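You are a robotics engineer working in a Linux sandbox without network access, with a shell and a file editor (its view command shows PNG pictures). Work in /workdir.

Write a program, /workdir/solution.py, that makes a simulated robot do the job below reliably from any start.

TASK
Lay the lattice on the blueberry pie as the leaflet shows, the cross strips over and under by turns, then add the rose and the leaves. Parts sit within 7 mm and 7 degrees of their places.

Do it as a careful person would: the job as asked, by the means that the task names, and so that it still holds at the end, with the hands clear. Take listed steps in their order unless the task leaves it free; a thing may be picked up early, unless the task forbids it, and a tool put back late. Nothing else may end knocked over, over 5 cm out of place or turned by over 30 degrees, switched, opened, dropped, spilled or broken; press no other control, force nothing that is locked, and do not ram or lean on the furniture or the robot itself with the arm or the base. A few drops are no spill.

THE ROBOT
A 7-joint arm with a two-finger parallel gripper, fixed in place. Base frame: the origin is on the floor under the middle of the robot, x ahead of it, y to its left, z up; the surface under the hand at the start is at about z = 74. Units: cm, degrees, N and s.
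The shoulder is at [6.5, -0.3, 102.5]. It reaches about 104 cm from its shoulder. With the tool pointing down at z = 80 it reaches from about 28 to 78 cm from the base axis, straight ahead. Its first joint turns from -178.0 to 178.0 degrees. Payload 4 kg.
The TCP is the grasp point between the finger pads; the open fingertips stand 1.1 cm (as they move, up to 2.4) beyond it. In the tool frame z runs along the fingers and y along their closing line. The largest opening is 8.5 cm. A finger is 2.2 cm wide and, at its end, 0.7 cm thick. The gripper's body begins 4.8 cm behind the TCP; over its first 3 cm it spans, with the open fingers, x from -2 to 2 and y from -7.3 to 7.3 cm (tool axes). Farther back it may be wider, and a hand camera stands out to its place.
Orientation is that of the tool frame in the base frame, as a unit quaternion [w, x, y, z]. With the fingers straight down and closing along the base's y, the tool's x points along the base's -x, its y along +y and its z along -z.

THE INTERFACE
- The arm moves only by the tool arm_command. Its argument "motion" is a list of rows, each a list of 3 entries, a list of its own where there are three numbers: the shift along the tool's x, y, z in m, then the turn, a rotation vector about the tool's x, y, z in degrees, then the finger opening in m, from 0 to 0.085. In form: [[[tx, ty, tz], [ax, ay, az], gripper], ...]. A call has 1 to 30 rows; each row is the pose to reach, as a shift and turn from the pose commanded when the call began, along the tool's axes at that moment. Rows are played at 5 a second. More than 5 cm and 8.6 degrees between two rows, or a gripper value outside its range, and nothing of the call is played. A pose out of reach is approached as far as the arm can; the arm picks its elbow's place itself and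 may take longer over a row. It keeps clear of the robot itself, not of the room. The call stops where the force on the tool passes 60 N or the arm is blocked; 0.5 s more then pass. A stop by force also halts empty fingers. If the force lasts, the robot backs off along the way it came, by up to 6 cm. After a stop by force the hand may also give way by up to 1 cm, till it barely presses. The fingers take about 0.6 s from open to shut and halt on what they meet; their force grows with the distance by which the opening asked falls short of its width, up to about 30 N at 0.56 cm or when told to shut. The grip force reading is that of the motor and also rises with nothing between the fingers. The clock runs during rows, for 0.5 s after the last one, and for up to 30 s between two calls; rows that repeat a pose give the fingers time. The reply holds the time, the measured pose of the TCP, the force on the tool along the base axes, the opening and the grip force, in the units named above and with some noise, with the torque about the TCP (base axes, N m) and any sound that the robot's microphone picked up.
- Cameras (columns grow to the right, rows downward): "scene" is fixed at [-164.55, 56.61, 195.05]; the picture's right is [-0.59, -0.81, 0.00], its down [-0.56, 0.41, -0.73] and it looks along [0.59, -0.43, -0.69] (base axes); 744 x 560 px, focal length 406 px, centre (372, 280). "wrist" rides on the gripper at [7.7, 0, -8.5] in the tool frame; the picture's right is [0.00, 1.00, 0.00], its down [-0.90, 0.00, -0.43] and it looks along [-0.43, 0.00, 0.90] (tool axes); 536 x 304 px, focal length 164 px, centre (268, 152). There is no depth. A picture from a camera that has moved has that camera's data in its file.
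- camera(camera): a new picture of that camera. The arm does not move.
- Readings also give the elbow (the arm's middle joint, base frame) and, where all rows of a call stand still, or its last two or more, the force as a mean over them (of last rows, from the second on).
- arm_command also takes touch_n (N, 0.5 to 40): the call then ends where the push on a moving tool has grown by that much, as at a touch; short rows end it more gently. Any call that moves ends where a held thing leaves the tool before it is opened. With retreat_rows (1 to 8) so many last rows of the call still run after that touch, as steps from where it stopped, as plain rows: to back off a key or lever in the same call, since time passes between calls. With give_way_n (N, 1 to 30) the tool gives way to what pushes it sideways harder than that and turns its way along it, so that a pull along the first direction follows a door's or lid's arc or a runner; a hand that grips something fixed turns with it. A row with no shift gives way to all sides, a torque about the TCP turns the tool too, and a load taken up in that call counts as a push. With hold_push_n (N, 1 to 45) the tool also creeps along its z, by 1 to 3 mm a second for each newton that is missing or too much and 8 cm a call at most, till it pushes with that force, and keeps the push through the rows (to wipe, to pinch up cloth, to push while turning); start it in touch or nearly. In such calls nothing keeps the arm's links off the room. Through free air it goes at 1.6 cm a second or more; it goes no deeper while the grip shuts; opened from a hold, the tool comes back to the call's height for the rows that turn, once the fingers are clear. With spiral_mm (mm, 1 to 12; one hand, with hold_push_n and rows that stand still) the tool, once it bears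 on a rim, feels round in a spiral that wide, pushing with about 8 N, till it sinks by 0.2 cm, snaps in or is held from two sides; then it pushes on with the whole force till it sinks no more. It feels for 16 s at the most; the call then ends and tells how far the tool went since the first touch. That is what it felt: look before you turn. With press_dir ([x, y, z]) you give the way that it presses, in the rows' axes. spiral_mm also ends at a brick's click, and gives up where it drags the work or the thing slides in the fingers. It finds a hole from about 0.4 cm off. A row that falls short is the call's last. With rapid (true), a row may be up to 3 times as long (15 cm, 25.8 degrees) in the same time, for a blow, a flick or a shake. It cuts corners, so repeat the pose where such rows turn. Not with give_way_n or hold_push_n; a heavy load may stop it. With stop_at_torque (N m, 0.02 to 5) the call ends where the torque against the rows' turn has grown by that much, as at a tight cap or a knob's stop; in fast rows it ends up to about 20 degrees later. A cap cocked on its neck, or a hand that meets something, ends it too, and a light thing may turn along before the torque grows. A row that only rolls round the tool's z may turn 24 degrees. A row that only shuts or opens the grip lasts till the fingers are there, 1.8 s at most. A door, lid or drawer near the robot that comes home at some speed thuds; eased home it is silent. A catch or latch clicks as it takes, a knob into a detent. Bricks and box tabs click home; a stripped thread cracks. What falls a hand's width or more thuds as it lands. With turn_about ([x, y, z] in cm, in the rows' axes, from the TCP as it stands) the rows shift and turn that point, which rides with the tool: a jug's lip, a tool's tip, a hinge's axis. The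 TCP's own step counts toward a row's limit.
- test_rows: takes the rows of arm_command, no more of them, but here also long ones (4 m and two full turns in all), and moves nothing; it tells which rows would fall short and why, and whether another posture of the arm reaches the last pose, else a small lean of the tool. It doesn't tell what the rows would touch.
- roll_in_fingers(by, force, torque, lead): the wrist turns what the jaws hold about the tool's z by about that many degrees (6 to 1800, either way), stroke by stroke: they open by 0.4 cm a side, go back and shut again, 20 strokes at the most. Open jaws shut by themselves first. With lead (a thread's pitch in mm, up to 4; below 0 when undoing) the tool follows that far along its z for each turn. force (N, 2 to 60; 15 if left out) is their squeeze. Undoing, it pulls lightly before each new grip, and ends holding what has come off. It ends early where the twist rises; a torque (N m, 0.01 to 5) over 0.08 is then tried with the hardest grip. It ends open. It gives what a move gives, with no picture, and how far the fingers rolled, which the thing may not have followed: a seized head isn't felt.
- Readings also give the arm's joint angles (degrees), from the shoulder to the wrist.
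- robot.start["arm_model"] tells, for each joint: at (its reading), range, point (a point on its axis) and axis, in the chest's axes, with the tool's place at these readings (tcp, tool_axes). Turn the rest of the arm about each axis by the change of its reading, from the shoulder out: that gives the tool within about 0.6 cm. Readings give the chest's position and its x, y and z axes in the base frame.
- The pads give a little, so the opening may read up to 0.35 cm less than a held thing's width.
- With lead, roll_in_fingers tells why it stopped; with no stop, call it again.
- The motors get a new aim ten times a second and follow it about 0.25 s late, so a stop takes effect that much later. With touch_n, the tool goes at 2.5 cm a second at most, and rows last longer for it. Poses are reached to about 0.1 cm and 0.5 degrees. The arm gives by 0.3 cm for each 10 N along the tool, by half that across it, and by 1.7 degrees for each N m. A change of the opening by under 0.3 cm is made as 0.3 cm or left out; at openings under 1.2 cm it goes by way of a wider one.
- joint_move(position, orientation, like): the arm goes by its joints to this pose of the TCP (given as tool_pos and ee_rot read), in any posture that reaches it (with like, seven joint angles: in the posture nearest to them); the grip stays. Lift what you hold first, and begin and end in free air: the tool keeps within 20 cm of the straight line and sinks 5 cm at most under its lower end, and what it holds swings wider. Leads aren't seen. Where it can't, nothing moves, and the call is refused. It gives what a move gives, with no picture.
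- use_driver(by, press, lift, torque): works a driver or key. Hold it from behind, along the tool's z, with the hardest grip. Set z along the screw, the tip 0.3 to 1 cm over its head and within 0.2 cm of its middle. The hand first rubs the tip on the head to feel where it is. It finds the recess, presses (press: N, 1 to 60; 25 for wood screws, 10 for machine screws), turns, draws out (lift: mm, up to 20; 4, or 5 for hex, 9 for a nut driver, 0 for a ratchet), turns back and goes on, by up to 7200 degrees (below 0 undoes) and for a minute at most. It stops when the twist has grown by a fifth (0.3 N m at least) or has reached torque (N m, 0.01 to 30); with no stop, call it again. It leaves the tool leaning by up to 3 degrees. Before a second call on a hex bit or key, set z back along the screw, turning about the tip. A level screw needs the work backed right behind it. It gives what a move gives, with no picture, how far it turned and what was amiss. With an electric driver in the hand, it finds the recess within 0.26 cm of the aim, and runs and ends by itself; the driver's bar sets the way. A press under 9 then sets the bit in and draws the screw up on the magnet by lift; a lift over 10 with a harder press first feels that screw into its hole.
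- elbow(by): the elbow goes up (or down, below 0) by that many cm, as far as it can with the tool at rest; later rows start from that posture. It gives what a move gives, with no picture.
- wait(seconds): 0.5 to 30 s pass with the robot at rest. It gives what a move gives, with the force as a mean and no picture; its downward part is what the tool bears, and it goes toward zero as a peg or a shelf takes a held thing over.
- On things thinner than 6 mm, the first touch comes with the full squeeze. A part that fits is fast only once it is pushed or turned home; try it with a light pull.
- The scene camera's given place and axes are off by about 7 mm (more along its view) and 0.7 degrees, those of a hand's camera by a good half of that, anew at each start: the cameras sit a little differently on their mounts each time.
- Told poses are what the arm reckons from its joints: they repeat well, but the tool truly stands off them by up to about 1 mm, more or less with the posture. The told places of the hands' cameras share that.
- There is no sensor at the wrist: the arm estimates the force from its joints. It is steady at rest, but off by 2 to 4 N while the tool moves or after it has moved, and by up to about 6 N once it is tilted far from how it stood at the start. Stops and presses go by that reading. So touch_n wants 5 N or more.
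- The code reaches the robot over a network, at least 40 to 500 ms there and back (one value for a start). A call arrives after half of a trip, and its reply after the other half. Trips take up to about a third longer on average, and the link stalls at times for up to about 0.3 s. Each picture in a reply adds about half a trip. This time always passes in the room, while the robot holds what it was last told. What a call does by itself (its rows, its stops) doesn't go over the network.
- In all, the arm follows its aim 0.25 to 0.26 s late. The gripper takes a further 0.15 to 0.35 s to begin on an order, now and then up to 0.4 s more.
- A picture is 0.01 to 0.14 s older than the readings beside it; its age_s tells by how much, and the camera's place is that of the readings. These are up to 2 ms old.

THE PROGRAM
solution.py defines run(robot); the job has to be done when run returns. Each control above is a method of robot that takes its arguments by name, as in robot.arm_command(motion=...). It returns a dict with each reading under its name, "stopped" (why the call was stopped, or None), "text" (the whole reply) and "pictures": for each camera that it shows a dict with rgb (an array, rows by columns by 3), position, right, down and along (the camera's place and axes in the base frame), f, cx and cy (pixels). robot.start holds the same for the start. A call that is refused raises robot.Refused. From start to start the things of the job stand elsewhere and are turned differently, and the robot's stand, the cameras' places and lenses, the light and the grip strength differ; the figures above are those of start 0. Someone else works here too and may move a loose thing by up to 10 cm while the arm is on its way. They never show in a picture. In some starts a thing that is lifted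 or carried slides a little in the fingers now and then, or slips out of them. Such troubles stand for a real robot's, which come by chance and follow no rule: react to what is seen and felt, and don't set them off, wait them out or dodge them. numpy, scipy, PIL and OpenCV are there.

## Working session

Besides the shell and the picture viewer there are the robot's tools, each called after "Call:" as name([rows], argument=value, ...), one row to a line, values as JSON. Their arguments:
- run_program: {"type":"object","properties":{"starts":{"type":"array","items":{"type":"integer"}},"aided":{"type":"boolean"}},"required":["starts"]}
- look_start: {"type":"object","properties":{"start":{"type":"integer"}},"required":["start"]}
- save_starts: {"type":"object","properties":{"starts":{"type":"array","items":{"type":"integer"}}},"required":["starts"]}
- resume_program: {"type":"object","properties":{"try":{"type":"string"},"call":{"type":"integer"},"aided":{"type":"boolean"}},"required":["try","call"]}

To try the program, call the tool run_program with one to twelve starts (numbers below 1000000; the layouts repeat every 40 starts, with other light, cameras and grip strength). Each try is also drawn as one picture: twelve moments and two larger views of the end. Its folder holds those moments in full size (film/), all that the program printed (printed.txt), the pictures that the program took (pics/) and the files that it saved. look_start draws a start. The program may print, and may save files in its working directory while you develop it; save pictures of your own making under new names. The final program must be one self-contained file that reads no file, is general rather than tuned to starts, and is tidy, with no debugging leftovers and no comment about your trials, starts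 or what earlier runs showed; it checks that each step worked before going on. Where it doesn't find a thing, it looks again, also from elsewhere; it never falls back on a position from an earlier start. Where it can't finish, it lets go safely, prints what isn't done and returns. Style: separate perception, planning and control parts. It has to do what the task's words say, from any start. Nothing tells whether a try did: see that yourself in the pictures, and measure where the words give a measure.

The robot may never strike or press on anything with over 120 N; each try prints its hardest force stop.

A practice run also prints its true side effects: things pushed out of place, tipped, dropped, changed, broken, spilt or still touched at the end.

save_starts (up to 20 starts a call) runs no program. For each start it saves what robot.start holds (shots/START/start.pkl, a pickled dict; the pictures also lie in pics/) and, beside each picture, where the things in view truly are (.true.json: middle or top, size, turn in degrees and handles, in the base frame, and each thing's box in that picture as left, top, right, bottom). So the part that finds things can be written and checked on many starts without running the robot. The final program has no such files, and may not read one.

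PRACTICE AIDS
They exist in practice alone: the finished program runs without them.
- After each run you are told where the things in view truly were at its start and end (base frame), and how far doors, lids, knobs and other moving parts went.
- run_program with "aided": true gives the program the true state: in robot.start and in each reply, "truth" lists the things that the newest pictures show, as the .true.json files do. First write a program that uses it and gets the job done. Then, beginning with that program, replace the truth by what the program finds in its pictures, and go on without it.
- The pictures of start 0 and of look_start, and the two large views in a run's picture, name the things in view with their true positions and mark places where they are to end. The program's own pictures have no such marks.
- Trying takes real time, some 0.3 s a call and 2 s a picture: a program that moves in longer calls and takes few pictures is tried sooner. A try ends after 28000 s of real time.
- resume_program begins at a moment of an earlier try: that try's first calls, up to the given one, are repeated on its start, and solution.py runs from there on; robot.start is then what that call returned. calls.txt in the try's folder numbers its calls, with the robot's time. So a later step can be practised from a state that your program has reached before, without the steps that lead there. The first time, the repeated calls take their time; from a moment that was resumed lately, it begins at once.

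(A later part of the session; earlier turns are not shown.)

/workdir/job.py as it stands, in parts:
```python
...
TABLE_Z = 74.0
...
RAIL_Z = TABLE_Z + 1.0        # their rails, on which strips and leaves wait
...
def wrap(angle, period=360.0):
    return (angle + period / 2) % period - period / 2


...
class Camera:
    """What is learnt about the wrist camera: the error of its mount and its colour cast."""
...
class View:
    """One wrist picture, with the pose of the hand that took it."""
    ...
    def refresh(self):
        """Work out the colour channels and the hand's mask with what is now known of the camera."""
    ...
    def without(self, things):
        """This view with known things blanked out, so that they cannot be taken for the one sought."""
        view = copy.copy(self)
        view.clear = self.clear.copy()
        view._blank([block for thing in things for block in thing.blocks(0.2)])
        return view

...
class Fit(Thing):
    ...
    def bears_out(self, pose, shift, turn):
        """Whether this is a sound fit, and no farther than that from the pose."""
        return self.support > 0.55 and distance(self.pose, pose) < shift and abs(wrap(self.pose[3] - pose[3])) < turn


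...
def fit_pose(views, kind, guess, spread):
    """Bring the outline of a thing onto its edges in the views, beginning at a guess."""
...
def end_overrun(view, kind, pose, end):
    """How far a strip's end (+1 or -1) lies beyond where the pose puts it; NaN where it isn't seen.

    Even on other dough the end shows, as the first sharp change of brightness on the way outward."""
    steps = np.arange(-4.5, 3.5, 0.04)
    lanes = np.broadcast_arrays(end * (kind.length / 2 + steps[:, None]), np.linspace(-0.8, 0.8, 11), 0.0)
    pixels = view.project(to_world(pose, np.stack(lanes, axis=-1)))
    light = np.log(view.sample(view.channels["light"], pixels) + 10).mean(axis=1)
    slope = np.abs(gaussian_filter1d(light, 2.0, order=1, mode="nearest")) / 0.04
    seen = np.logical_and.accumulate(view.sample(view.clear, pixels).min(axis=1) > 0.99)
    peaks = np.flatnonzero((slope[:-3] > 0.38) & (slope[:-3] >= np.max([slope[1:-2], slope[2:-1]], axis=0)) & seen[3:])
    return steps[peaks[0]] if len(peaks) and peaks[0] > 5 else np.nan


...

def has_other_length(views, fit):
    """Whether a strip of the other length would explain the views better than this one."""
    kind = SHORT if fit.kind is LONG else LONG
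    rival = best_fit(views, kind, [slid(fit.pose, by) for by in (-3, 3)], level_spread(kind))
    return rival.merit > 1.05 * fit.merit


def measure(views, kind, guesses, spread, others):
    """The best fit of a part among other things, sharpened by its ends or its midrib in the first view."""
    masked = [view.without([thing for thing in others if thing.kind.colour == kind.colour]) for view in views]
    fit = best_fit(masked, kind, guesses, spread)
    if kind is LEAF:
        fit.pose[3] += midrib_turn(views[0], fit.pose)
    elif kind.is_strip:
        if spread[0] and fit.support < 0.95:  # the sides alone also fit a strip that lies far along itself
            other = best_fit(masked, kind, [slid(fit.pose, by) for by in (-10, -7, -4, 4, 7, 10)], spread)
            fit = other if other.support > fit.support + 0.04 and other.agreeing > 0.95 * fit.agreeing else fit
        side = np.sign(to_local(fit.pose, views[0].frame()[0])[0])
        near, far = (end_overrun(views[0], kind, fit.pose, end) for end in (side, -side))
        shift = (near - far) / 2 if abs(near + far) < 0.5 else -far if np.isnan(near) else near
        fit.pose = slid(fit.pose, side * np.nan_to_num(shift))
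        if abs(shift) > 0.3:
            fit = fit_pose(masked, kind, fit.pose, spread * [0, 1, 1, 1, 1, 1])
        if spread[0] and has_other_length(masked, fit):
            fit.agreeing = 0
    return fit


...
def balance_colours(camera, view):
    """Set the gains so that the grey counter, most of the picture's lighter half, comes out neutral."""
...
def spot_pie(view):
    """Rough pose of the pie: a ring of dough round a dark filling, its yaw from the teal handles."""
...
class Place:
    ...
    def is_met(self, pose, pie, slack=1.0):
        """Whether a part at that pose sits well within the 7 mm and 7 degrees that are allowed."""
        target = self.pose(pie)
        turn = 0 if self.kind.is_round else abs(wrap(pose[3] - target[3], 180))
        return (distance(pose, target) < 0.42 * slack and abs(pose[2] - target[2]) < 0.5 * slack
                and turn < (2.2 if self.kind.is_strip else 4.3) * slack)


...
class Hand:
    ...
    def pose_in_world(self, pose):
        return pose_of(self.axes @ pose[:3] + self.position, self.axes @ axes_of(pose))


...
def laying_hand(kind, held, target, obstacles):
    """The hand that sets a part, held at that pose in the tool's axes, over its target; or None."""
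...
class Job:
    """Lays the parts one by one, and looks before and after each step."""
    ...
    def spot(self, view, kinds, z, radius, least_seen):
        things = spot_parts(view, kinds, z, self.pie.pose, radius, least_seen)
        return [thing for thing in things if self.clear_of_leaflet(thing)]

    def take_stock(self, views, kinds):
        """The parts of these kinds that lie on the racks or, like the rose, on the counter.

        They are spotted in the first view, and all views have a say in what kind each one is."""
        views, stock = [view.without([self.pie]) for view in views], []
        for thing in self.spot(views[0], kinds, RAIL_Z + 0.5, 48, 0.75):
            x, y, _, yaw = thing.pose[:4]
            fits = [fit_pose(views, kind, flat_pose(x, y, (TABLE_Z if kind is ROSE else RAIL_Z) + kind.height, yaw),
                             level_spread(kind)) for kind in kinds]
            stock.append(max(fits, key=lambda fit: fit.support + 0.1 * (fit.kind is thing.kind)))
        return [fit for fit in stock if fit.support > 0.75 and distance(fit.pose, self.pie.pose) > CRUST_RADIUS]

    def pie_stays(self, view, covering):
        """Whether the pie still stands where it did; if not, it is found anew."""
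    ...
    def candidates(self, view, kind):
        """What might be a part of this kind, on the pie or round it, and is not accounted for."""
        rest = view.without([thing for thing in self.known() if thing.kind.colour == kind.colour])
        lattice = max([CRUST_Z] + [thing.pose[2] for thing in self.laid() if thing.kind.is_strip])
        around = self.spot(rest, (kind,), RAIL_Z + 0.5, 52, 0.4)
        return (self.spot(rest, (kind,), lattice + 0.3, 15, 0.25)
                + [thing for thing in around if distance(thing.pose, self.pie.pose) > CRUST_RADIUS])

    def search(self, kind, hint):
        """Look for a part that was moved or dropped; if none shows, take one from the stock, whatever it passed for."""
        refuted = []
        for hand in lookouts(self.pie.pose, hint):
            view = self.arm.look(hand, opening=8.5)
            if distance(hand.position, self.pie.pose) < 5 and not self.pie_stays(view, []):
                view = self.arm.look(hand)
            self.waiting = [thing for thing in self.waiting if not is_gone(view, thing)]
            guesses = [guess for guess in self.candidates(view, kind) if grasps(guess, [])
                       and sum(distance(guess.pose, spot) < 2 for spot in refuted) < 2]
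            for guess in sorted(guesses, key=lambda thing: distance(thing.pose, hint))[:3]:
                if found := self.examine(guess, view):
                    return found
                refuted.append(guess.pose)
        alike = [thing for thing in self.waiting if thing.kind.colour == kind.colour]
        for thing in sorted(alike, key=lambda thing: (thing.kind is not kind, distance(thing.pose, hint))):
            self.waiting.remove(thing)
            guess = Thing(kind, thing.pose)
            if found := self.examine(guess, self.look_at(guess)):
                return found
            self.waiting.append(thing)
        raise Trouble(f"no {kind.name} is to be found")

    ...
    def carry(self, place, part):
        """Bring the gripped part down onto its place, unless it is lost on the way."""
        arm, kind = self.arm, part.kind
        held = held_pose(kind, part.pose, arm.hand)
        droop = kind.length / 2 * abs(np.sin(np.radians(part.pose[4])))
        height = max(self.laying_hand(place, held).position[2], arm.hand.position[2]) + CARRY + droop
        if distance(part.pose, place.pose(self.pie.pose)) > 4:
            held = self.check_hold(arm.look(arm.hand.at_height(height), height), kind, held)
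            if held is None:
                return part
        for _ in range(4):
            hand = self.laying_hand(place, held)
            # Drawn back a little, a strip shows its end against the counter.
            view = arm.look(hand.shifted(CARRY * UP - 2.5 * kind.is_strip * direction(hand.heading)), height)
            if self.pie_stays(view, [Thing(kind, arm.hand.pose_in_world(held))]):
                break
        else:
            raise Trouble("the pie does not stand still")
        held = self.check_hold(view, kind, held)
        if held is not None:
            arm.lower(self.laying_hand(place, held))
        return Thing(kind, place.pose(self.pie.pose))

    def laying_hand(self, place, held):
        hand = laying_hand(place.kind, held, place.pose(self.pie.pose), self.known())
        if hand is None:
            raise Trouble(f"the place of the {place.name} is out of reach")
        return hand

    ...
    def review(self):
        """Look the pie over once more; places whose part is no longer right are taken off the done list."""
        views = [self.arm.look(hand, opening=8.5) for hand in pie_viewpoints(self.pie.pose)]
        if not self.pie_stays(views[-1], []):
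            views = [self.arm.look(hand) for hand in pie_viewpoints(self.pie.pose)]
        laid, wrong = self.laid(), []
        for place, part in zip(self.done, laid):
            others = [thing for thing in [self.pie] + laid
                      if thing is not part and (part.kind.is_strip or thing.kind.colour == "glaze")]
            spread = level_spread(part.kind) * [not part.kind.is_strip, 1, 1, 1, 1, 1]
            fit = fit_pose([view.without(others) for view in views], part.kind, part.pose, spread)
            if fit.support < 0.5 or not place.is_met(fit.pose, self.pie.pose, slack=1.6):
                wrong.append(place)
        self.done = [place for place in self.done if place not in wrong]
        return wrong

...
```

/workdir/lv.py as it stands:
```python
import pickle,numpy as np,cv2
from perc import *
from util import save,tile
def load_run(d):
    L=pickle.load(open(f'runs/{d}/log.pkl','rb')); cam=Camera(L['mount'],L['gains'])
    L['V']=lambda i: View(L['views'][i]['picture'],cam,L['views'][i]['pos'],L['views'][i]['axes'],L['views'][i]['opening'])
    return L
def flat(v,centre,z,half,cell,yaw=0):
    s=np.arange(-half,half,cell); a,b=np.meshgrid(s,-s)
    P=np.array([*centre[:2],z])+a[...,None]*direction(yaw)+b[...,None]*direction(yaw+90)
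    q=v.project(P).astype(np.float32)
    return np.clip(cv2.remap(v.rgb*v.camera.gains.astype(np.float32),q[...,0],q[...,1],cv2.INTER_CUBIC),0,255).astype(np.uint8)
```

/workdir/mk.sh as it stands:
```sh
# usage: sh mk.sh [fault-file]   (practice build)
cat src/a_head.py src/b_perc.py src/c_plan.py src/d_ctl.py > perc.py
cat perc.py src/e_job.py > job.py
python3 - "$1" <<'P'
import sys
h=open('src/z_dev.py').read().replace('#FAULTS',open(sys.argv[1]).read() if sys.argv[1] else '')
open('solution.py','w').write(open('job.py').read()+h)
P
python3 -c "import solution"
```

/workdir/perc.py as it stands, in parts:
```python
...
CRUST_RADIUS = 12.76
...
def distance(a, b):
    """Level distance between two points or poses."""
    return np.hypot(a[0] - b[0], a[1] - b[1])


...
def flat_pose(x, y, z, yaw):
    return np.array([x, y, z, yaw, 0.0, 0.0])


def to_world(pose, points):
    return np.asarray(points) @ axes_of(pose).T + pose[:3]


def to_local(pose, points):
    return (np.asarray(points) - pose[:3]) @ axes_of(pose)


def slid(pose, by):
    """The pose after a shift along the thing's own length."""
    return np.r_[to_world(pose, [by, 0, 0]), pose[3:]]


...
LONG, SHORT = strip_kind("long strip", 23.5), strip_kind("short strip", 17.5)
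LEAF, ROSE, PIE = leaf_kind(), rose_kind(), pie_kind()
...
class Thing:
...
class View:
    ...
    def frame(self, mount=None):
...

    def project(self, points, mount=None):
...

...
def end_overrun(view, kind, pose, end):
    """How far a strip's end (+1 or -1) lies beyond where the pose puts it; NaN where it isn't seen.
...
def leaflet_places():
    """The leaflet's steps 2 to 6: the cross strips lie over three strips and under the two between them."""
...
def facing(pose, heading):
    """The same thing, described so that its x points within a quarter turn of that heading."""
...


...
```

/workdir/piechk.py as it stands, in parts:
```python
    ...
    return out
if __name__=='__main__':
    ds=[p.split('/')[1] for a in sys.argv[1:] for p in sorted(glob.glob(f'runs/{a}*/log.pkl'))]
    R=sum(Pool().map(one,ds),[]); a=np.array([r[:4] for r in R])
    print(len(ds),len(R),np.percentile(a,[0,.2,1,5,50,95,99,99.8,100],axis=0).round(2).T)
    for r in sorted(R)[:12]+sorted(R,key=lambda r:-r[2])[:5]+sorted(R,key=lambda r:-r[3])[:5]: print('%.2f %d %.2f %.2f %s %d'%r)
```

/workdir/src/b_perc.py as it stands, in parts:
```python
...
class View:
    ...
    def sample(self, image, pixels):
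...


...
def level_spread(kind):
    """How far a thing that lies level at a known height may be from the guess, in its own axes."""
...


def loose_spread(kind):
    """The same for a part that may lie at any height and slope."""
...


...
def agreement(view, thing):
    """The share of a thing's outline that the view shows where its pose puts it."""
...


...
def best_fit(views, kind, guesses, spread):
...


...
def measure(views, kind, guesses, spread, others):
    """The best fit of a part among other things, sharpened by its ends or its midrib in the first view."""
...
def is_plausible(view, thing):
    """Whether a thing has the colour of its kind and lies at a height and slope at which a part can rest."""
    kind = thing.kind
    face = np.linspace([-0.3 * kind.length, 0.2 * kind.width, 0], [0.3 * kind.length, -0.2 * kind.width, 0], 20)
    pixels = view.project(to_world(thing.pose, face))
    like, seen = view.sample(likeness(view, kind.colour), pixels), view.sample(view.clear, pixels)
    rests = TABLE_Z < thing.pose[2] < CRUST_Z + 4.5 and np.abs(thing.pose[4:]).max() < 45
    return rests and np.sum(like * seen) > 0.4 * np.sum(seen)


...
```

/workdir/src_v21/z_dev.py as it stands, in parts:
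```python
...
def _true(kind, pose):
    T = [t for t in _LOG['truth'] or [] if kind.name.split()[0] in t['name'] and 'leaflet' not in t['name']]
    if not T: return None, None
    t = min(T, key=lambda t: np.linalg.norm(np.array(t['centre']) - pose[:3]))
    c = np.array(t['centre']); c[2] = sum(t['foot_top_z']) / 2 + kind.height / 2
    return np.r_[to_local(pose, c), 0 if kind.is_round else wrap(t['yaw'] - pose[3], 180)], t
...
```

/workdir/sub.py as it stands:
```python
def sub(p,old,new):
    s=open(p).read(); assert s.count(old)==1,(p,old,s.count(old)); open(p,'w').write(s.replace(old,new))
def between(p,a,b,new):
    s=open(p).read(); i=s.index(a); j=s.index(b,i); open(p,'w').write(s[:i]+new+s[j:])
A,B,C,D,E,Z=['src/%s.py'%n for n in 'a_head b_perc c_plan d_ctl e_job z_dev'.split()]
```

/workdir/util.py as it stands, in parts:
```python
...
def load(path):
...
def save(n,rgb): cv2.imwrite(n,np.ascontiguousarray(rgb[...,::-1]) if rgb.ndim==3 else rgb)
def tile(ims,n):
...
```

```bash
cd /workdir; ls runs/*/log.pkl | cut -d/ -f2 | tr '\n' ' '; cat > survchk.py <<'E'
import sys,glob,pickle,numpy as np
from multiprocessing import Pool
from lv import *
def one(d):
    L=load_run(d); pie=Thing(PIE,L['events'][0][5][0][1])
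    n=L['events'][0][1][0]
    ix=[n-6,n-3,n-2,n-1]
    return (min(agreement(L['V'](i),pie) for i in ix),d,n)
ds={}
for p in sorted(glob.glob('runs/*/log.pkl')):
    d=p.split('/')[1]
    if int(d[:3])>=int(sys.argv[1]): ds[d.split('start')[1]]=d
R=sorted(Pool().map(one,list(ds.values()))); print(len(R)); print([(round(float(a),2),b,c) for a,b,c in R[:15]])
E
python3 survchk.py 28
```

```text
006_start1 007_start0 007_start2 007_start3 007_start4 007_start6 007_start7 007_start8 007_start9 008_start2 008_start3 009_start2 009_start4 010_start2 010_start4 011_start1 011_start2 011_start4 012_start10 012_start11 012_start12 012_start13 012_start14 012_start15 012_start17 012_start9 013_start10 013_start11 013_start14 014_start1 014_start10 014_start14 014_start16 014_start6 015_start0 015_start18 015_start19 015_start3 015_start7 015_start9 016_start122 016_start163 016_start204 016_start245 016_start286 016_start327 016_start368 016_start40 016_start450 016_start491 016_start81 017_start1000 017_start2001 017_start3002 017_start4003 017_start532 017_start573 017_start614 017_start655 017_start696 017_start737 017_start778 017_start819 018_start16 018_start19 019_start19 019_start7 020_start45 025_start20 026_start100 026_start60 026_start61 026_start62 026_start64 026_start65 026_start66 026_start67 026_start68 031_start100 031_start500005 031_start500013 031_start500016 031_start700022 031_start700023 031_start9005 031_start9027 032_start700015 032_start9009 035_start9081 035_start9086 036_start9103 036_start9126 036_start9137 037_start9126 037_start9132 037_start9137 038_start12001 038_start12007 038_start12008 038_start12013 038_start12017 038_start12023 038_start12042 038_start12059 038_start12063 038_start12068 038_start12087 038_start12096 044_start30045 044_start33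 044_start39 044_start500016 044_start700028 044_start9027 32
[(0.02, '032_start9009', 7), (0.78, '044_start39', 7), (0.86, '044_start700028', 7), (0.87, '044_start30045', 7), (0.87, '044_start9027', 7), (0.89, '038_start12008', 7), (0.9, '038_start12023', 7), (0.91, '031_start100', 7), (0.92, '044_start500016', 7), (0.92, '031_start700022', 7), (0.93, '031_start9005', 7), (0.94, '035_start9081', 7), (0.94, '038_start12096', 7), (0.94, '044_start33', 7), (0.94, '037_start9137', 7)]
```

```bash
cd /workdir; cat > endchk.py <<'E'
# end_overrun against the truth, on all logged strip measurements
import sys,glob,pickle,numpy as np
from multiprocessing import Pool
from lv import *
import perc
KINDS={k.name:k for k in (LONG,SHORT,LEAF,ROSE,PIE)}
def true_pose(L,i,kind,pose):
    T=[t for t in L['views'][i]['truth'] or [] if kind.name.split()[0] in t['name'] and 'leaflet' not in t['name']]
    if not T: return None
    t=min(T,key=lambda t:np.linalg.norm(np.array(t['centre'])-pose[:3]))
    if t['tilt']>1 or distance(t['centre'],pose)>1.5: return None
    return facing(flat_pose(*t['centre'][:2],sum(t['foot_top_z'])/2+kind.height/2,pose[3]),pose[3])
def patches(d):
    L=load_run(d); out=[]
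    for name,ix,kind,pose,guesses,others in L['events']:
        kind=KINDS[kind]
        if name not in('hand','locate') or not kind.is_strip or pose is None: continue
        tp=true_pose(L,ix[0],kind,pose)
        if tp is None: continue
        v=L['V'](ix[0]); side=np.sign(to_local(tp,v.frame()[0])[0])
        near,far=(perc.end_overrun(v,kind,tp,e) for e in (side,-side))
        where='hand' if name=='hand' else 'pie' if tp[2]>78 else 'rack'
        s=np.arange(-2.5,2.5,.04); P=np.stack(np.broadcast_arrays(side*(kind.length/2+s[::-1,None]),s[None,12:-12],0.),-1)
        q=v.project(to_world(tp,P)).astype(np.float32)
        out.append((d,ix[0],where,near,far,np.clip(cv2.remap(v.rgb,q[...,0],q[...,1],cv2.INTER_CUBIC),0,255).astype(np.uint8)))
    return out
if __name__=='__main__':
    ds=[p.split('/')[1] for a in sys.argv[1:] for p in sorted(glob.glob(f'runs/{a}*/log.pkl'))]
    R=sum(Pool().map(patches,ds),[]); bad=[]
    for w in ('rack','hand','pie'):
        r=[x for x in R if x[2]==w]; n=np.array([x[3] for x in r]); f=np.array([x[4] for x in r])
        sh=np.where(abs(n+f)<.5,(n-f)/2,np.where(np.isnan(n),-f,n))
        print(w,len(r),'near nan',np.isnan(n).sum(),'near bad',(abs(n)>.3).sum(),'far nan',np.isnan(f).sum(),'far bad',(abs(f)>.4).sum(),'shift bad',(abs(sh)>.3).sum())
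        bad+=[x for x,s in zip(r,sh) if abs(s)>.3]
    for x in bad[:40]: print(x[0],x[1],x[2],'%.2f %.2f'%x[3:5])
    if bad: save('t_end.png',tile([cv2.resize(x[5],None,fx=1.5,fy=1.5) for x in bad[:30]],10))
E
python3 endchk.py 044 038 037 031
```

```text
rack 278 near nan 0 near bad 0 far nan 7 far bad 1 shift bad 0
hand 564 near nan 338 near bad 0 far nan 518 far bad 3 shift bad 0
pie 282 near nan 0 near bad 1 far nan 33 far bad 39 shift bad 1
044_start33 22 pie 0.62 0.06
```

```bash
cd /workdir; cat > endprof.py <<'E'
from endchk import *
def prof(d):
    L=load_run(d); out=[]
    for name,ix,kind,pose,guesses,others in L['events']:
        kind=KINDS[kind]
        if name!='locate' or not kind.is_strip or pose is None: continue
        tp=true_pose(L,ix[0],kind,pose)
        if tp is None or tp[2]<78: continue
        view=L['V'](ix[0]); end=np.sign(to_local(tp,view.frame()[0])[0])
        steps = np.arange(-4.5, 3.5, 0.04)
        lanes = np.broadcast_arrays(end * (kind.length / 2 + steps[:, None]), np.linspace(-0.8, 0.8, 11), 0.0)
        pixels = view.project(to_world(tp, np.stack(lanes, axis=-1)))
        s=np.arange(-2.5,2.5,.04); P=np.stack(np.broadcast_arrays(end*(kind.length/2+s[::-1,None]),s[None,12:-12],0.),-1)
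        q=view.project(to_world(tp,P)).astype(np.float32)
        out.append((d,ix[0],np.stack([view.sample(view.rgb[...,c].copy(),pixels)*view.camera.gains[c] for c in range(3)],-1),np.clip(cv2.remap(view.rgb,q[...,0],q[...,1],cv2.INTER_CUBIC),0,255).astype(np.uint8)))
    return out
if __name__=='__main__':
    ds=[p.split('/')[1] for a in sys.argv[1:] for p in sorted(glob.glob(f'runs/{a}*/log.pkl'))]
    pickle.dump(sum(Pool().map(prof,ds),[]),open('endprof.pkl','wb'))
E
python3 endprof.py 016 017 026 03 044; cat > endan.py <<'E'
import pickle,numpy as np,cv2
from scipy.ndimage import gaussian_filter1d as G
from util import *
R=pickle.load(open('endprof.pkl','rb')); steps=np.arange(-4.5,3.5,.04); print(len(R))
for nm,ch in (('light',lambda x:x.mean(-1)),('blue',lambda x:x[...,2])):
  for sg in (2,3):
    S=np.array([np.abs(G(np.log(ch(r[2])+10).mean(1),sg,order=1,mode='nearest'))/.04 for r in R])
    true=S[:,np.abs(steps)<.3].max(1); false=S[:,(steps<-.55)&(steps>-4.2)].max(1); win=S[:,(steps<-.6)&(steps>-1.2)].max(1)
    print(nm,sg,'true',np.sort(true)[:10].round(2),'false',np.sort(false)[::-1][:10].round(2),'win',np.percentile(win,[50,90,99,100]).round(2))
    if nm=='light' and sg==2: o=np.r_[np.argsort(true)[:10],np.argsort(-false)[:10]]; print([R[i][:2] for i in o]); save('t_end.png',tile([cv2.resize(R[i][3],None,fx=1.5,fy=1.5) for i in o],10))
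E
python3 endan.py
```

```text
511
light 2 true [0.33 0.43 0.44 0.45 0.49 0.52 0.55 0.57 0.59 0.59] false [0.2  0.2  0.19 0.19 0.19 0.19 0.18 0.18 0.18 0.18] win [0.03 0.05 0.07 0.1 ]
[('044_start33', 22), ('036_start9126', 22), ('044_start39', 10), ('037_start9126', 67), ('038_start12096', 22), ('038_start12063', 22), ('026_start65', 10), ('036_start9137', 22), ('026_start68', 22), ('044_start500016', 22), ('038_start12063', 14), ('038_start12063', 34), ('026_start62', 34), ('016_start450', 12), ('016_start204', 14), ('031_start700023', 34), ('016_start327', 12), ('016_start450', 38), ('031_start500005', 14), ('016_start204', 18)]
light 3 true [0.21 0.28 0.31 0.31 0.33 0.36 0.36 0.37 0.39 0.39] false [0.14 0.14 0.14 0.14 0.14 0.13 0.13 0.13 0.13 0.13] win [0.03 0.05 0.07 0.09]
blue 2 true [0.29 0.29 0.31 0.37 0.38 0.42 0.44 0.52 0.53 0.53] false [0.26 0.26 0.25 0.25 0.24 0.24 0.24 0.24 0.23 0.23] win [0.07 0.1  0.13 0.14]
blue 3 true [0.18 0.2  0.2  0.2  0.25 0.26 0.29 0.32 0.33 0.34] false [0.2  0.2  0.19 0.19 0.19 0.18 0.18 0.18 0.17 0.17] win [0.05 0.08 0.11 0.11]
```

View /workdir/t_end.png

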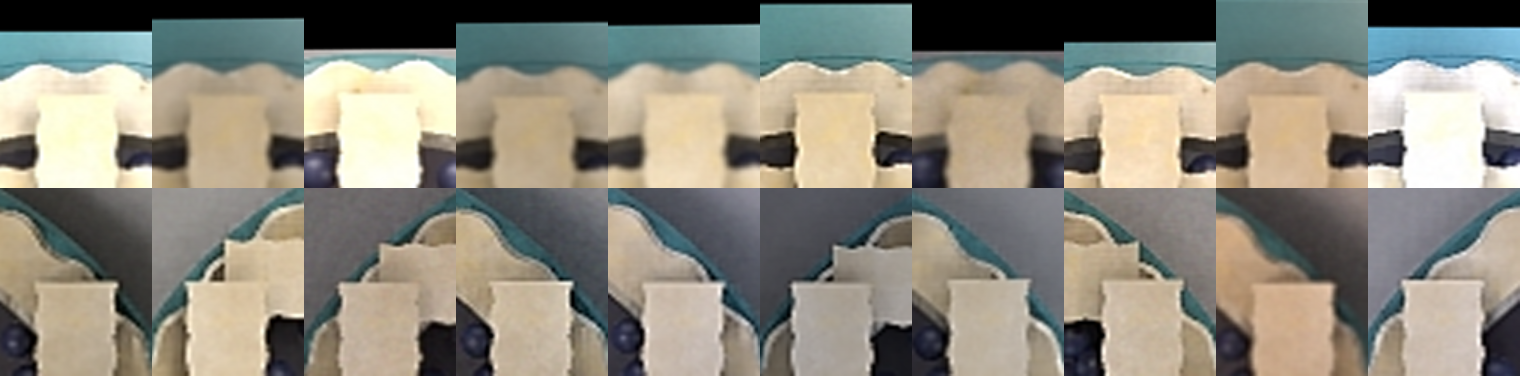

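```bash
cd /workdir; cat > lenchk.py <<'E'
from endchk import *
def one(d):
    L=load_run(d); out=[]
    def spy(views,fit):
        kind = SHORT if fit.kind is LONG else LONG
        rival = best_fit(views, kind, [slid(fit.pose, by) for by in (-3, 3)], level_spread(kind))
        last[:]=[rival.merit/max(fit.merit,1e-6),fit.kind.name,fit.agreeing,fit.in_sight,rival.agreeing,rival.in_sight]; return False
    perc.has_other_length=spy
    for name,ix,kind,pose,guesses,others in L['events']:
        kind=KINDS[kind]
        if name not in('locate','examine') or not kind.is_strip or true_pose(L,ix[0],kind,pose) is None: continue
        last=[]; perc.measure([L['V'](i) for i in ix],kind,guesses,level_spread(kind) if name=='locate' else loose_spread(kind),[Thing(KINDS[k],p) for k,p in others])
        out.append((*last,d,name,ix[0]))
    return out
if __name__=='__main__':
    ds=[p.split('/')[1] for a in sys.argv[1:] for p in sorted(glob.glob(f'runs/{a}*/log.pkl'))]
    R=sorted(sum(Pool().map(one,ds),[]),reverse=True); print(len(R))
    for r in R[:14]: print('%.2f'%r[0],*r[1:])
E
python3 lenchk.py 044 038 037
```

```text
407
1.06 long strip 159 159 168 168 044_start33 examine 23
0.95 short strip 76 76 97 130 037_start9137 locate 14
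0.92 long strip 187 187 182 192 044_start33 examine 27
0.91 long strip 48 58 36 36 038_start12008 locate 42
0.85 short strip 77 77 92 129 038_start12017 locate 14
0.84 short strip 75 78 77 98 038_start12023 locate 18
0.83 short strip 302 312 295 357 044_start39 examine 52
0.83 long strip 383 383 329 339 037_start9126 examine 89
0.83 short strip 309 313 301 357 037_start9126 examine 58
0.83 long strip 82 82 77 87 037_start9137 locate 22
0.83 short strip 78 79 80 100 038_start12023 locate 14
0.83 long strip 44 55 37 47 038_start12042 locate 42
0.83 short strip 77 77 79 98 037_start9137 locate 18
0.82 long strip 84 84 78 88 044_start700028 locate 22
```

```bash
cd /workdir; cp job.py job_old.py; python3 - <<'E'
from sub import *
between(B,'def has_other_length','def measure','''def other_length(views, fit):
    """The fit of a strip of the other length, where that explains the views better than this one; else None."""
    kind, handicap = (SHORT, 0.05) if fit.kind is LONG else (LONG, -0.1)
    rival = best_fit(views, kind, [slid(fit.pose, by) for by in (-3, 3)], level_spread(kind))
    return rival if rival.merit > 1.05 * fit.merit and rival.support > fit.support + handicap else None


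def identify(views, thing):
    """The fit of a spotted part that waits on a rack or, like the rose, on the counter; its kind may differ."""
    if thing.kind.is_strip:
        fit = fit_pose(views, thing.kind, thing.pose, level_spread(thing.kind))
        return other_length(views, fit) or fit
    x, y, z, yaw = thing.pose[:4]
    leaf = best_fit(views, LEAF, [flat_pose(x, y, z, yaw + turn) for turn in (0, 45, 90, 135)], level_spread(LEAF))
    rose = fit_pose(views, ROSE, flat_pose(x, y, TABLE_Z + ROSE.height, 0), level_spread(ROSE))
    return max(leaf, rose, key=lambda fit: fit.support + 0.1 * (fit.kind is thing.kind))


''')
sub(B,'has_other_length(masked, fit)','other_length(masked, fit)')
between(E,'''        """The parts of these kinds that lie on the racks''','        return [fit for fit in stock','''        """The waiting parts of these kinds: spotted in the first view, and told apart with the help of all."""
        views = [view.without([self.pie]) for view in views]
        stock = [identify(views, thing) for thing in self.spot(views[0], kinds, RAIL_Z + 0.5, 48, 0.75)]
''')
sub(B,'''    peaks = np.flatnonzero((slope[:-3] > 0.38) & (slope[:-3] >= np.max([slope[1:-2], slope[2:-1]], axis=0)) & seen[3:])
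    return steps[peaks[0]] if len(peaks) and peaks[0] > 5 else np.nan
''','''    peaks = slope * (slope >= np.maximum(np.roll(slope, -1), np.roll(slope, -2))) * np.r_[seen[3:], 0, 0, 0]
    sharp = steps[peaks > 0.36]
    if len(sharp) == 0 or sharp[0] <= steps[5]:
        return np.nan
    faint_end = peaks[np.abs(steps) < 0.2].max() > 0.15
    return 0.0 if faint_end and sharp[0] > 0.5 else sharp[0]
''')
sub(B,'''    Even on other dough the end shows, as the first sharp change of brightness on the way outward."""''',
'''    Even on other dough the end shows, as the first sharp change of brightness on the way outward. Just where
    the pose puts the end, a faint change is enough."""''')
sub(E,'''        for _ in range(4):
            hand = self.laying_hand(place, held)
''','''        confirmed = False
        for _ in range(4):
            hand, pie = self.laying_hand(place, held), self.pie.pose
''')
sub(E,'''            if self.pie_stays(view, [Thing(kind, arm.hand.pose_in_world(held))]):
                break
''','''            if confirmed or self.pie_stays(view, [Thing(kind, arm.hand.pose_in_world(held))]):
                break
            confirmed = distance(pie, self.pie.pose) < 0.25
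''')
E
sh mk.sh; cat > stockchk.py <<'E'
# replay the stock taking on logged views, with an extra exposure gain
import sys,glob,pickle,importlib,numpy as np
from multiprocessing import Pool
J=importlib.import_module(sys.argv[1]); GAIN=float(sys.argv[2])
def one(d):
    L=pickle.load(open(f'runs/{d}/log.pkl','rb')); n=L['events'][0][1][0]; pie=L['events'][0][5][0][1]
    cam=J.Camera(); W=[L['views'][i] for i in (n-6,n-3,n-2,n-1,n-5,n-4)]
    V=[J.View({**v['picture'],'rgb':np.clip(v['picture']['rgb']*GAIN,0,255)},cam,v['pos'],v['axes'],v['opening']) for v in W]
    J.balance_colours(cam,V[0]); msg=[]
    p=J.spot_pie(V[0])
    if p is None or J.distance(p,pie)>1.2 or abs(J.wrap(p[3]-pie[3],180))>4: msg.append('PIE %s'%(p if p is None else (p-pie).round(1)))
    j=J.Job.__new__(J.Job); j.pie=J.Thing(J.PIE,pie); j.bench=pie
    S=j.take_stock(V[:1],(J.LONG,J.SHORT)); cam.mount=L['mount']; [v.refresh() for v in V]
    S+=j.take_stock(V,(J.LEAF,J.ROSE))
    T={(t['name'],tuple(t['centre'])) for v in W for t in v['truth'] or [] if ('strip' in t['name'] or 'pastry' in t['name'])}
    for f in S:
        m=[t for t in T if J.distance(t[1],f.pose)<1.5 and f.kind.name.split()[0] in t[0]]
        if m: T-=set(m)
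        else: msg.append('FALSE %s %s %.2f'%(f.kind.name[:5],J.to_local(pie,f.pose[:3])[:2].round(),f.support))
    msg+=['MISS %s %s'%(t[0][:5] if 'strip' in t[0] else t[0][7:],J.to_local(pie,t[1])[:2].round()) for t in T]
    return d,round((V[0].rgb[:180].min(2)>243).mean(),2),msg
ds={}
for p in sorted(glob.glob('runs/*/log.pkl')):
    d=p.split('/')[1]
    if int(d[:3])>=int(sys.argv[3]) and d!='032_start9009': ds[d.split('start')[1]]=d
R=Pool().map(one,list(ds.values())); print(len(R),'runs',sum(bool(r[2]) for r in R),'with errors',sum(len(r[2]) for r in R))
if len(sys.argv)<5:
  for d,c,m in R:
    if m: print(d[9:],c,'; '.join(m)[:230])
E
python3 stockchk.py job_old 1 31; python3 stockchk.py job 1 31; python3 stockchk.py job 1.3 31
```

```text
31 runs 8 with errors 33
500013 0.0 MISS leaf [-22. -16.]; MISS leaf [-29. -16.]
9005 0.0 PIE [ 0.1 -0.7  0.  -4.   0.   0. ]; FALSE short [-45.   6.] 0.88; FALSE short [-40.   5.] 0.78; FALSE long  [-24.   5.] 0.90; FALSE long  [-29.   5.] 0.84; FALSE long  [-35.   6.] 0.84; MISS long  [-27.   5.]; MISS short [-37.   
12007 0.0 FALSE rose [-11.  18.] 0.95
12023 0.0 PIE [ 1.2  0.2  0.  -0.1  0.   0. ]; FALSE short [-38.   5.] 0.94; FALSE long  [-32.   6.] 0.89; FALSE short [-43.   5.] 0.95; MISS short [-36.   7.]; MISS short [-41.   6.]; MISS long  [-31.   7.]
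12042 0.0 FALSE rose [-5. 16.] 0.94
12063 0.01 FALSE short [38.  6.] 1.00; FALSE rose [-4. 18.] 0.98; MISS short [39.  7.]
39 0.27 FALSE short [20.  3.] 0.90; FALSE short [-21.  -2.] 0.83; FALSE short [-27.  -1.] 0.83; MISS long  [20.  7.]; MISS long  [-26.   2.]; MISS short [-41.   3.]; MISS long  [-21.   2.]
700028 0.0 MISS leaf [-24. -14.]
31 runs 8 with errors 30
500013 0.0 MISS leaf [-29. -16.]; MISS leaf [-22. -16.]
700022 0.01 FALSE short [-16.  48.] 0.75
9005 0.0 PIE [ 0.1 -0.7  0.  -4.   0.   0. ]; FALSE short [-45.   6.] 0.88; FALSE short [-40.   5.] 0.78; FALSE long  [37.  9.] 0.84; FALSE long  [-24.   5.] 0.90; FALSE long  [-29.   5.] 0.84; FALSE long  [-35.   6.] 0.84; MISS short [-37
12007 0.0 FALSE rose [-11.  18.] 0.95
12023 0.0 PIE [ 1.2  0.2  0.  -0.1  0.   0. ]; FALSE short [-38.   5.] 0.94; FALSE long  [-32.   6.] 0.89; FALSE short [-43.   5.] 0.95; MISS short [-41.   6.]; MISS long  [-31.   7.]; MISS short [-36.   7.]
12042 0.0 FALSE rose [-5. 16.] 0.94
12063 0.01 FALSE short [38.  6.] 1.00; FALSE rose [-4. 18.] 0.98; MISS short [39.  7.]
39 0.27 FALSE short [21. 12.] 0.79; MISS short [-41.   3.]
31 runs 20 with errors 81
100 0.08 FALSE long  [-35.  19.] 0.91; FALSE long  [45. 20.] 0.91; FALSE long  [15. 20.] 0.79; MISS long  [-25.   2.]; MISS long  [21.  8.]; MISS long  [-30.   3.]; MISS short [-35.   3.]; MISS long  [26.  8.]; MISS long  [31.  8.]; MISS s
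500013 0.0 MISS leaf [-29. -16.]; MISS leaf [-22. -16.]
500016 0.33 PIE [-0.2  0.2  0.  -4.1  0.   0. ]; MISS short [41.  6.]; MISS short [-42.   6.]
700022 0.22 MISS short [-41.   5.]
9005 0.06 PIE [ 0.1 -0.7  0.  -4.   0.   0. ]; FALSE short [-40.   5.] 0.78; FALSE short [-45.   6.] 0.88; FALSE long  [37.  9.] 0.84; FALSE long  [-24.   5.] 0.89; FALSE long  [-29.   5.] 0.84; FALSE long  [-35.   6.] 0.84; MISS short [-37
9027 0.31 MISS short [-40.   2.]
700015 0.01 MISS long  [21.  5.]
9103 0.13 FALSE long  [40. 10.] 0.83; MISS short [39.  7.]
9137 0.24 PIE [ 0.2  0.1  0.  -4.   0.   0. ]; MISS short [39.  7.]
12007 0.01 FALSE rose [-11.  18.] 0.95
12008 0.26 MISS leaf [-40. -13.]; MISS short [-42.   4.]
12023 0.27 PIE [ 1.2  0.2  0.  -0.1  0.   0. ]; FALSE long  [-27.   6.] 0.85; FALSE long  [-33.   6.] 0.85; MISS long  [-26.   8.]; MISS short [-41.   6.]; MISS leaf [-37. -10.]; MISS long  [-31.   7.]; MISS short [-36.   7.]
12042 0.01 FALSE rose [-5. 16.] 0.94
12063 0.12 FALSE rose [-4. 18.] 0.98; MISS short [39.  7.]
12068 0.17 MISS short [-41.   4.]
12096 0.11 PIE [-0.5 -0.1  0.  -4.   0.   0. ]; FALSE long  [37.  9.] 0.76; MISS short [36.  6.]; MISS long  [-22.   7.]; MISS long  [21.  6.]
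30045 0.32 MISS short [-42.   6.]; MISS long  [21.  7.]; MISS leaf [-40. -11.]
33 0.5 MISS leaf [ 29. -14.]; MISS short [-39.   2.]; MISS short [40.  3.]
39 0.56 FALSE short [-32.  -1.] 0.83; FALSE short [-37.   1.] 0.77; FALSE short [-19. -11.] 0.83; MISS leaf [-39. -14.]; MISS leaf [-24. -15.]; MISS rose [-11.  18.]; MISS short [40.  6.]; MISS leaf [ 37. -11.]; MISS leaf [ 29. -11.]; MIS
700028 0.23 MISS rose [-14.  17.]; MISS long  [20.  5.]; MISS short [-41.   3.]
```

```bash
cd /workdir; python3 - <<'E'
from sub import *
sub(E,'''        return (self.spot(rest, (kind,), lattice + 0.3, 15, 0.25)
                + [thing for thing in around if distance(thing.pose, self.pie.pose) > CRUST_RADIUS])
''','''        return ([thing for thing in around if distance(thing.pose, self.pie.pose) > CRUST_RADIUS]
                + self.spot(rest, (kind,), lattice + 0.3, 15, 0.25))
''')
sub(E,'''            for guess in sorted(guesses, key=lambda thing: distance(thing.pose, hint))[:3]:
''','''            nearest = sorted(guesses, key=lambda thing: distance(thing.pose, hint))[:3]
            for guess in nearest + [likeliest for likeliest in guesses[:1] if likeliest not in nearest]:
''')
sub(B,'rests = TABLE_Z < thing','rests = TABLE_Z + 0.15 < thing')
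E
sh mk.sh; cat > revchk.py <<'E'
import sys,glob,pickle,numpy as np
from multiprocessing import Pool
from lv import *
GAIN=float(sys.argv[1])
def one(d):
    if 'are in place' not in open(f'runs/{d}/log.txt').read(): return []
    L=load_run(d); pie=Thing(PIE,L['pie']); P=leaflet_places(); laid=[Thing(p.kind,p.pose(pie.pose)) for p in P]; out=[]
    for v in L['views'][-3:]: v['picture']['rgb']=np.clip(v['picture']['rgb']*GAIN,0,255)
    views=[L['V'](i) for i in (-3,-2,-1)]
    for place,part in zip(P,laid):
        others = [thing for thing in [pie] + laid if thing is not part and (part.kind.is_strip or thing.kind.colour == "glaze")]
        spread = level_spread(part.kind) * [not part.kind.is_strip, 1, 1, 1, 1, 1]
        fit = fit_pose([view.without(others) for view in views], part.kind, part.pose, spread)
        out.append((fit.support,fit.in_sight,distance(fit.pose,part.pose),abs(fit.pose[3]-part.pose[3]),place.name,place.x,place.y,d))
    return out
ds=[p.split('/')[1] for a in sys.argv[2:] for p in sorted(glob.glob(f'runs/{a}*/log.pkl'))]
R=sum(Pool().map(one,ds),[]); print(len(R)//17)
S=[r for r in R if 'strip' in r[4]]; D=[r for r in R if 'strip' not in r[4]]
for r in sorted(S)[:6]+sorted(S,key=lambda r:-r[2])[:3]+sorted(S,key=lambda r:-r[3])[:3]+sorted(D)[:3]+sorted(D,key=lambda r:-r[2])[:2]+sorted(D,key=lambda r:-r[3])[:2]: print('%.2f %d %.2f %.2f %s %.1f %.1f %s'%r)
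E
python3 revchk.py 1 031 037 038 044; python3 revchk.py 1.3 038 044
```

```text
27
0.79 19 0.02 0.04 cross strip 0.0 8.8 038_start12008
0.81 21 0.10 0.01 cross strip 0.0 8.8 038_start12042
0.82 51 0.03 0.18 bottom strip -8.8 0.0 044_start30045
0.84 62 0.05 0.34 cross strip 0.0 -8.8 038_start12023
0.84 56 0.03 0.08 bottom strip 8.8 0.0 038_start12023
0.85 52 0.05 0.17 bottom strip -8.8 0.0 031_start700023
1.00 61 0.19 0.41 cross strip 0.0 -8.8 031_start9005
0.98 57 0.15 0.28 cross strip 0.0 0.0 044_start500016
1.00 87 0.14 0.03 top strip 4.4 0.0 037_start9132
1.00 88 0.01 0.82 top strip 4.4 0.0 031_start9005
0.94 47 0.02 0.75 bottom strip 8.8 0.0 038_start12063
0.98 49 0.01 0.71 bottom strip 8.8 0.0 038_start12059
0.89 168 0.10 1.26 leaf -4.4 0.0 031_start100
0.91 135 0.04 0.00 rose 0.0 0.0 031_start9027
0.91 135 0.05 0.00 rose 0.0 0.0 038_start12023
1.00 157 0.26 2.25 leaf -4.4 6.6 031_start9027
0.96 146 0.21 0.02 leaf -4.4 6.6 031_start700022
0.97 150 0.03 6.06 leaf -4.4 6.6 031_start500005
1.00 153 0.09 5.26 leaf -4.4 6.6 037_start9126
16
0.12 26 1.74 11.55 cross strip 0.0 8.8 038_start12008
0.26 47 0.55 3.29 cross strip 0.0 8.8 038_start12023
0.26 27 0.51 3.61 cross strip 0.0 8.8 044_start30045
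0.26 23 0.08 0.07 cross strip 0.0 8.8 044_start33
0.43 21 0.06 0.19 cross strip 0.0 8.8 044_start9027
0.49 96 0.01 0.06 top strip 4.4 0.0 044_start33
0.12 26 1.74 11.55 cross strip 0.0 8.8 038_start12008
0.26 47 0.55 3.29 cross strip 0.0 8.8 038_start12023
0.26 27 0.51 3.61 cross strip 0.0 8.8 044_start30045
0.12 26 1.74 11.55 cross strip 0.0 8.8 038_start12008
0.26 27 0.51 3.61 cross strip 0.0 8.8 044_start30045
0.26 47 0.55 3.29 cross strip 0.0 8.8 038_start12023
0.76 152 0.04 2.38 leaf 4.4 -6.6 044_start33
0.76 152 0.07 3.04 leaf -4.4 6.6 038_start12023
0.77 150 0.06 3.06 leaf -4.4 6.6 044_start33
0.92 154 0.24 1.34 leaf -4.4 6.6 044_start30045
0.88 168 0.21 0.11 leaf -4.4 0.0 044_start9027
0.81 151 0.19 5.76 leaf 4.4 6.6 044_start33
0.86 148 0.11 5.23 leaf 4.4 6.6 044_start30045
```

```bash
cd /workdir; python3 - <<'E'
from sub import *
sub(B,'return self.support > 0.55 and distance','return self.support > 0.45 and distance')
sub(E,'''            if fit.support < 0.5 or not place.is_met(fit.pose, self.pie.pose, slack=1.6):
''','''            if fit.in_sight > 30 and (fit.support < 0.45 or not place.is_met(fit.pose, self.pie.pose, slack=1.6)):
''')
E
sh mk.sh; awk 'length>120' job.py; rm -rf runs/00[6-9]_*/pics runs/01*/pics
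```

```text
(no output)
```

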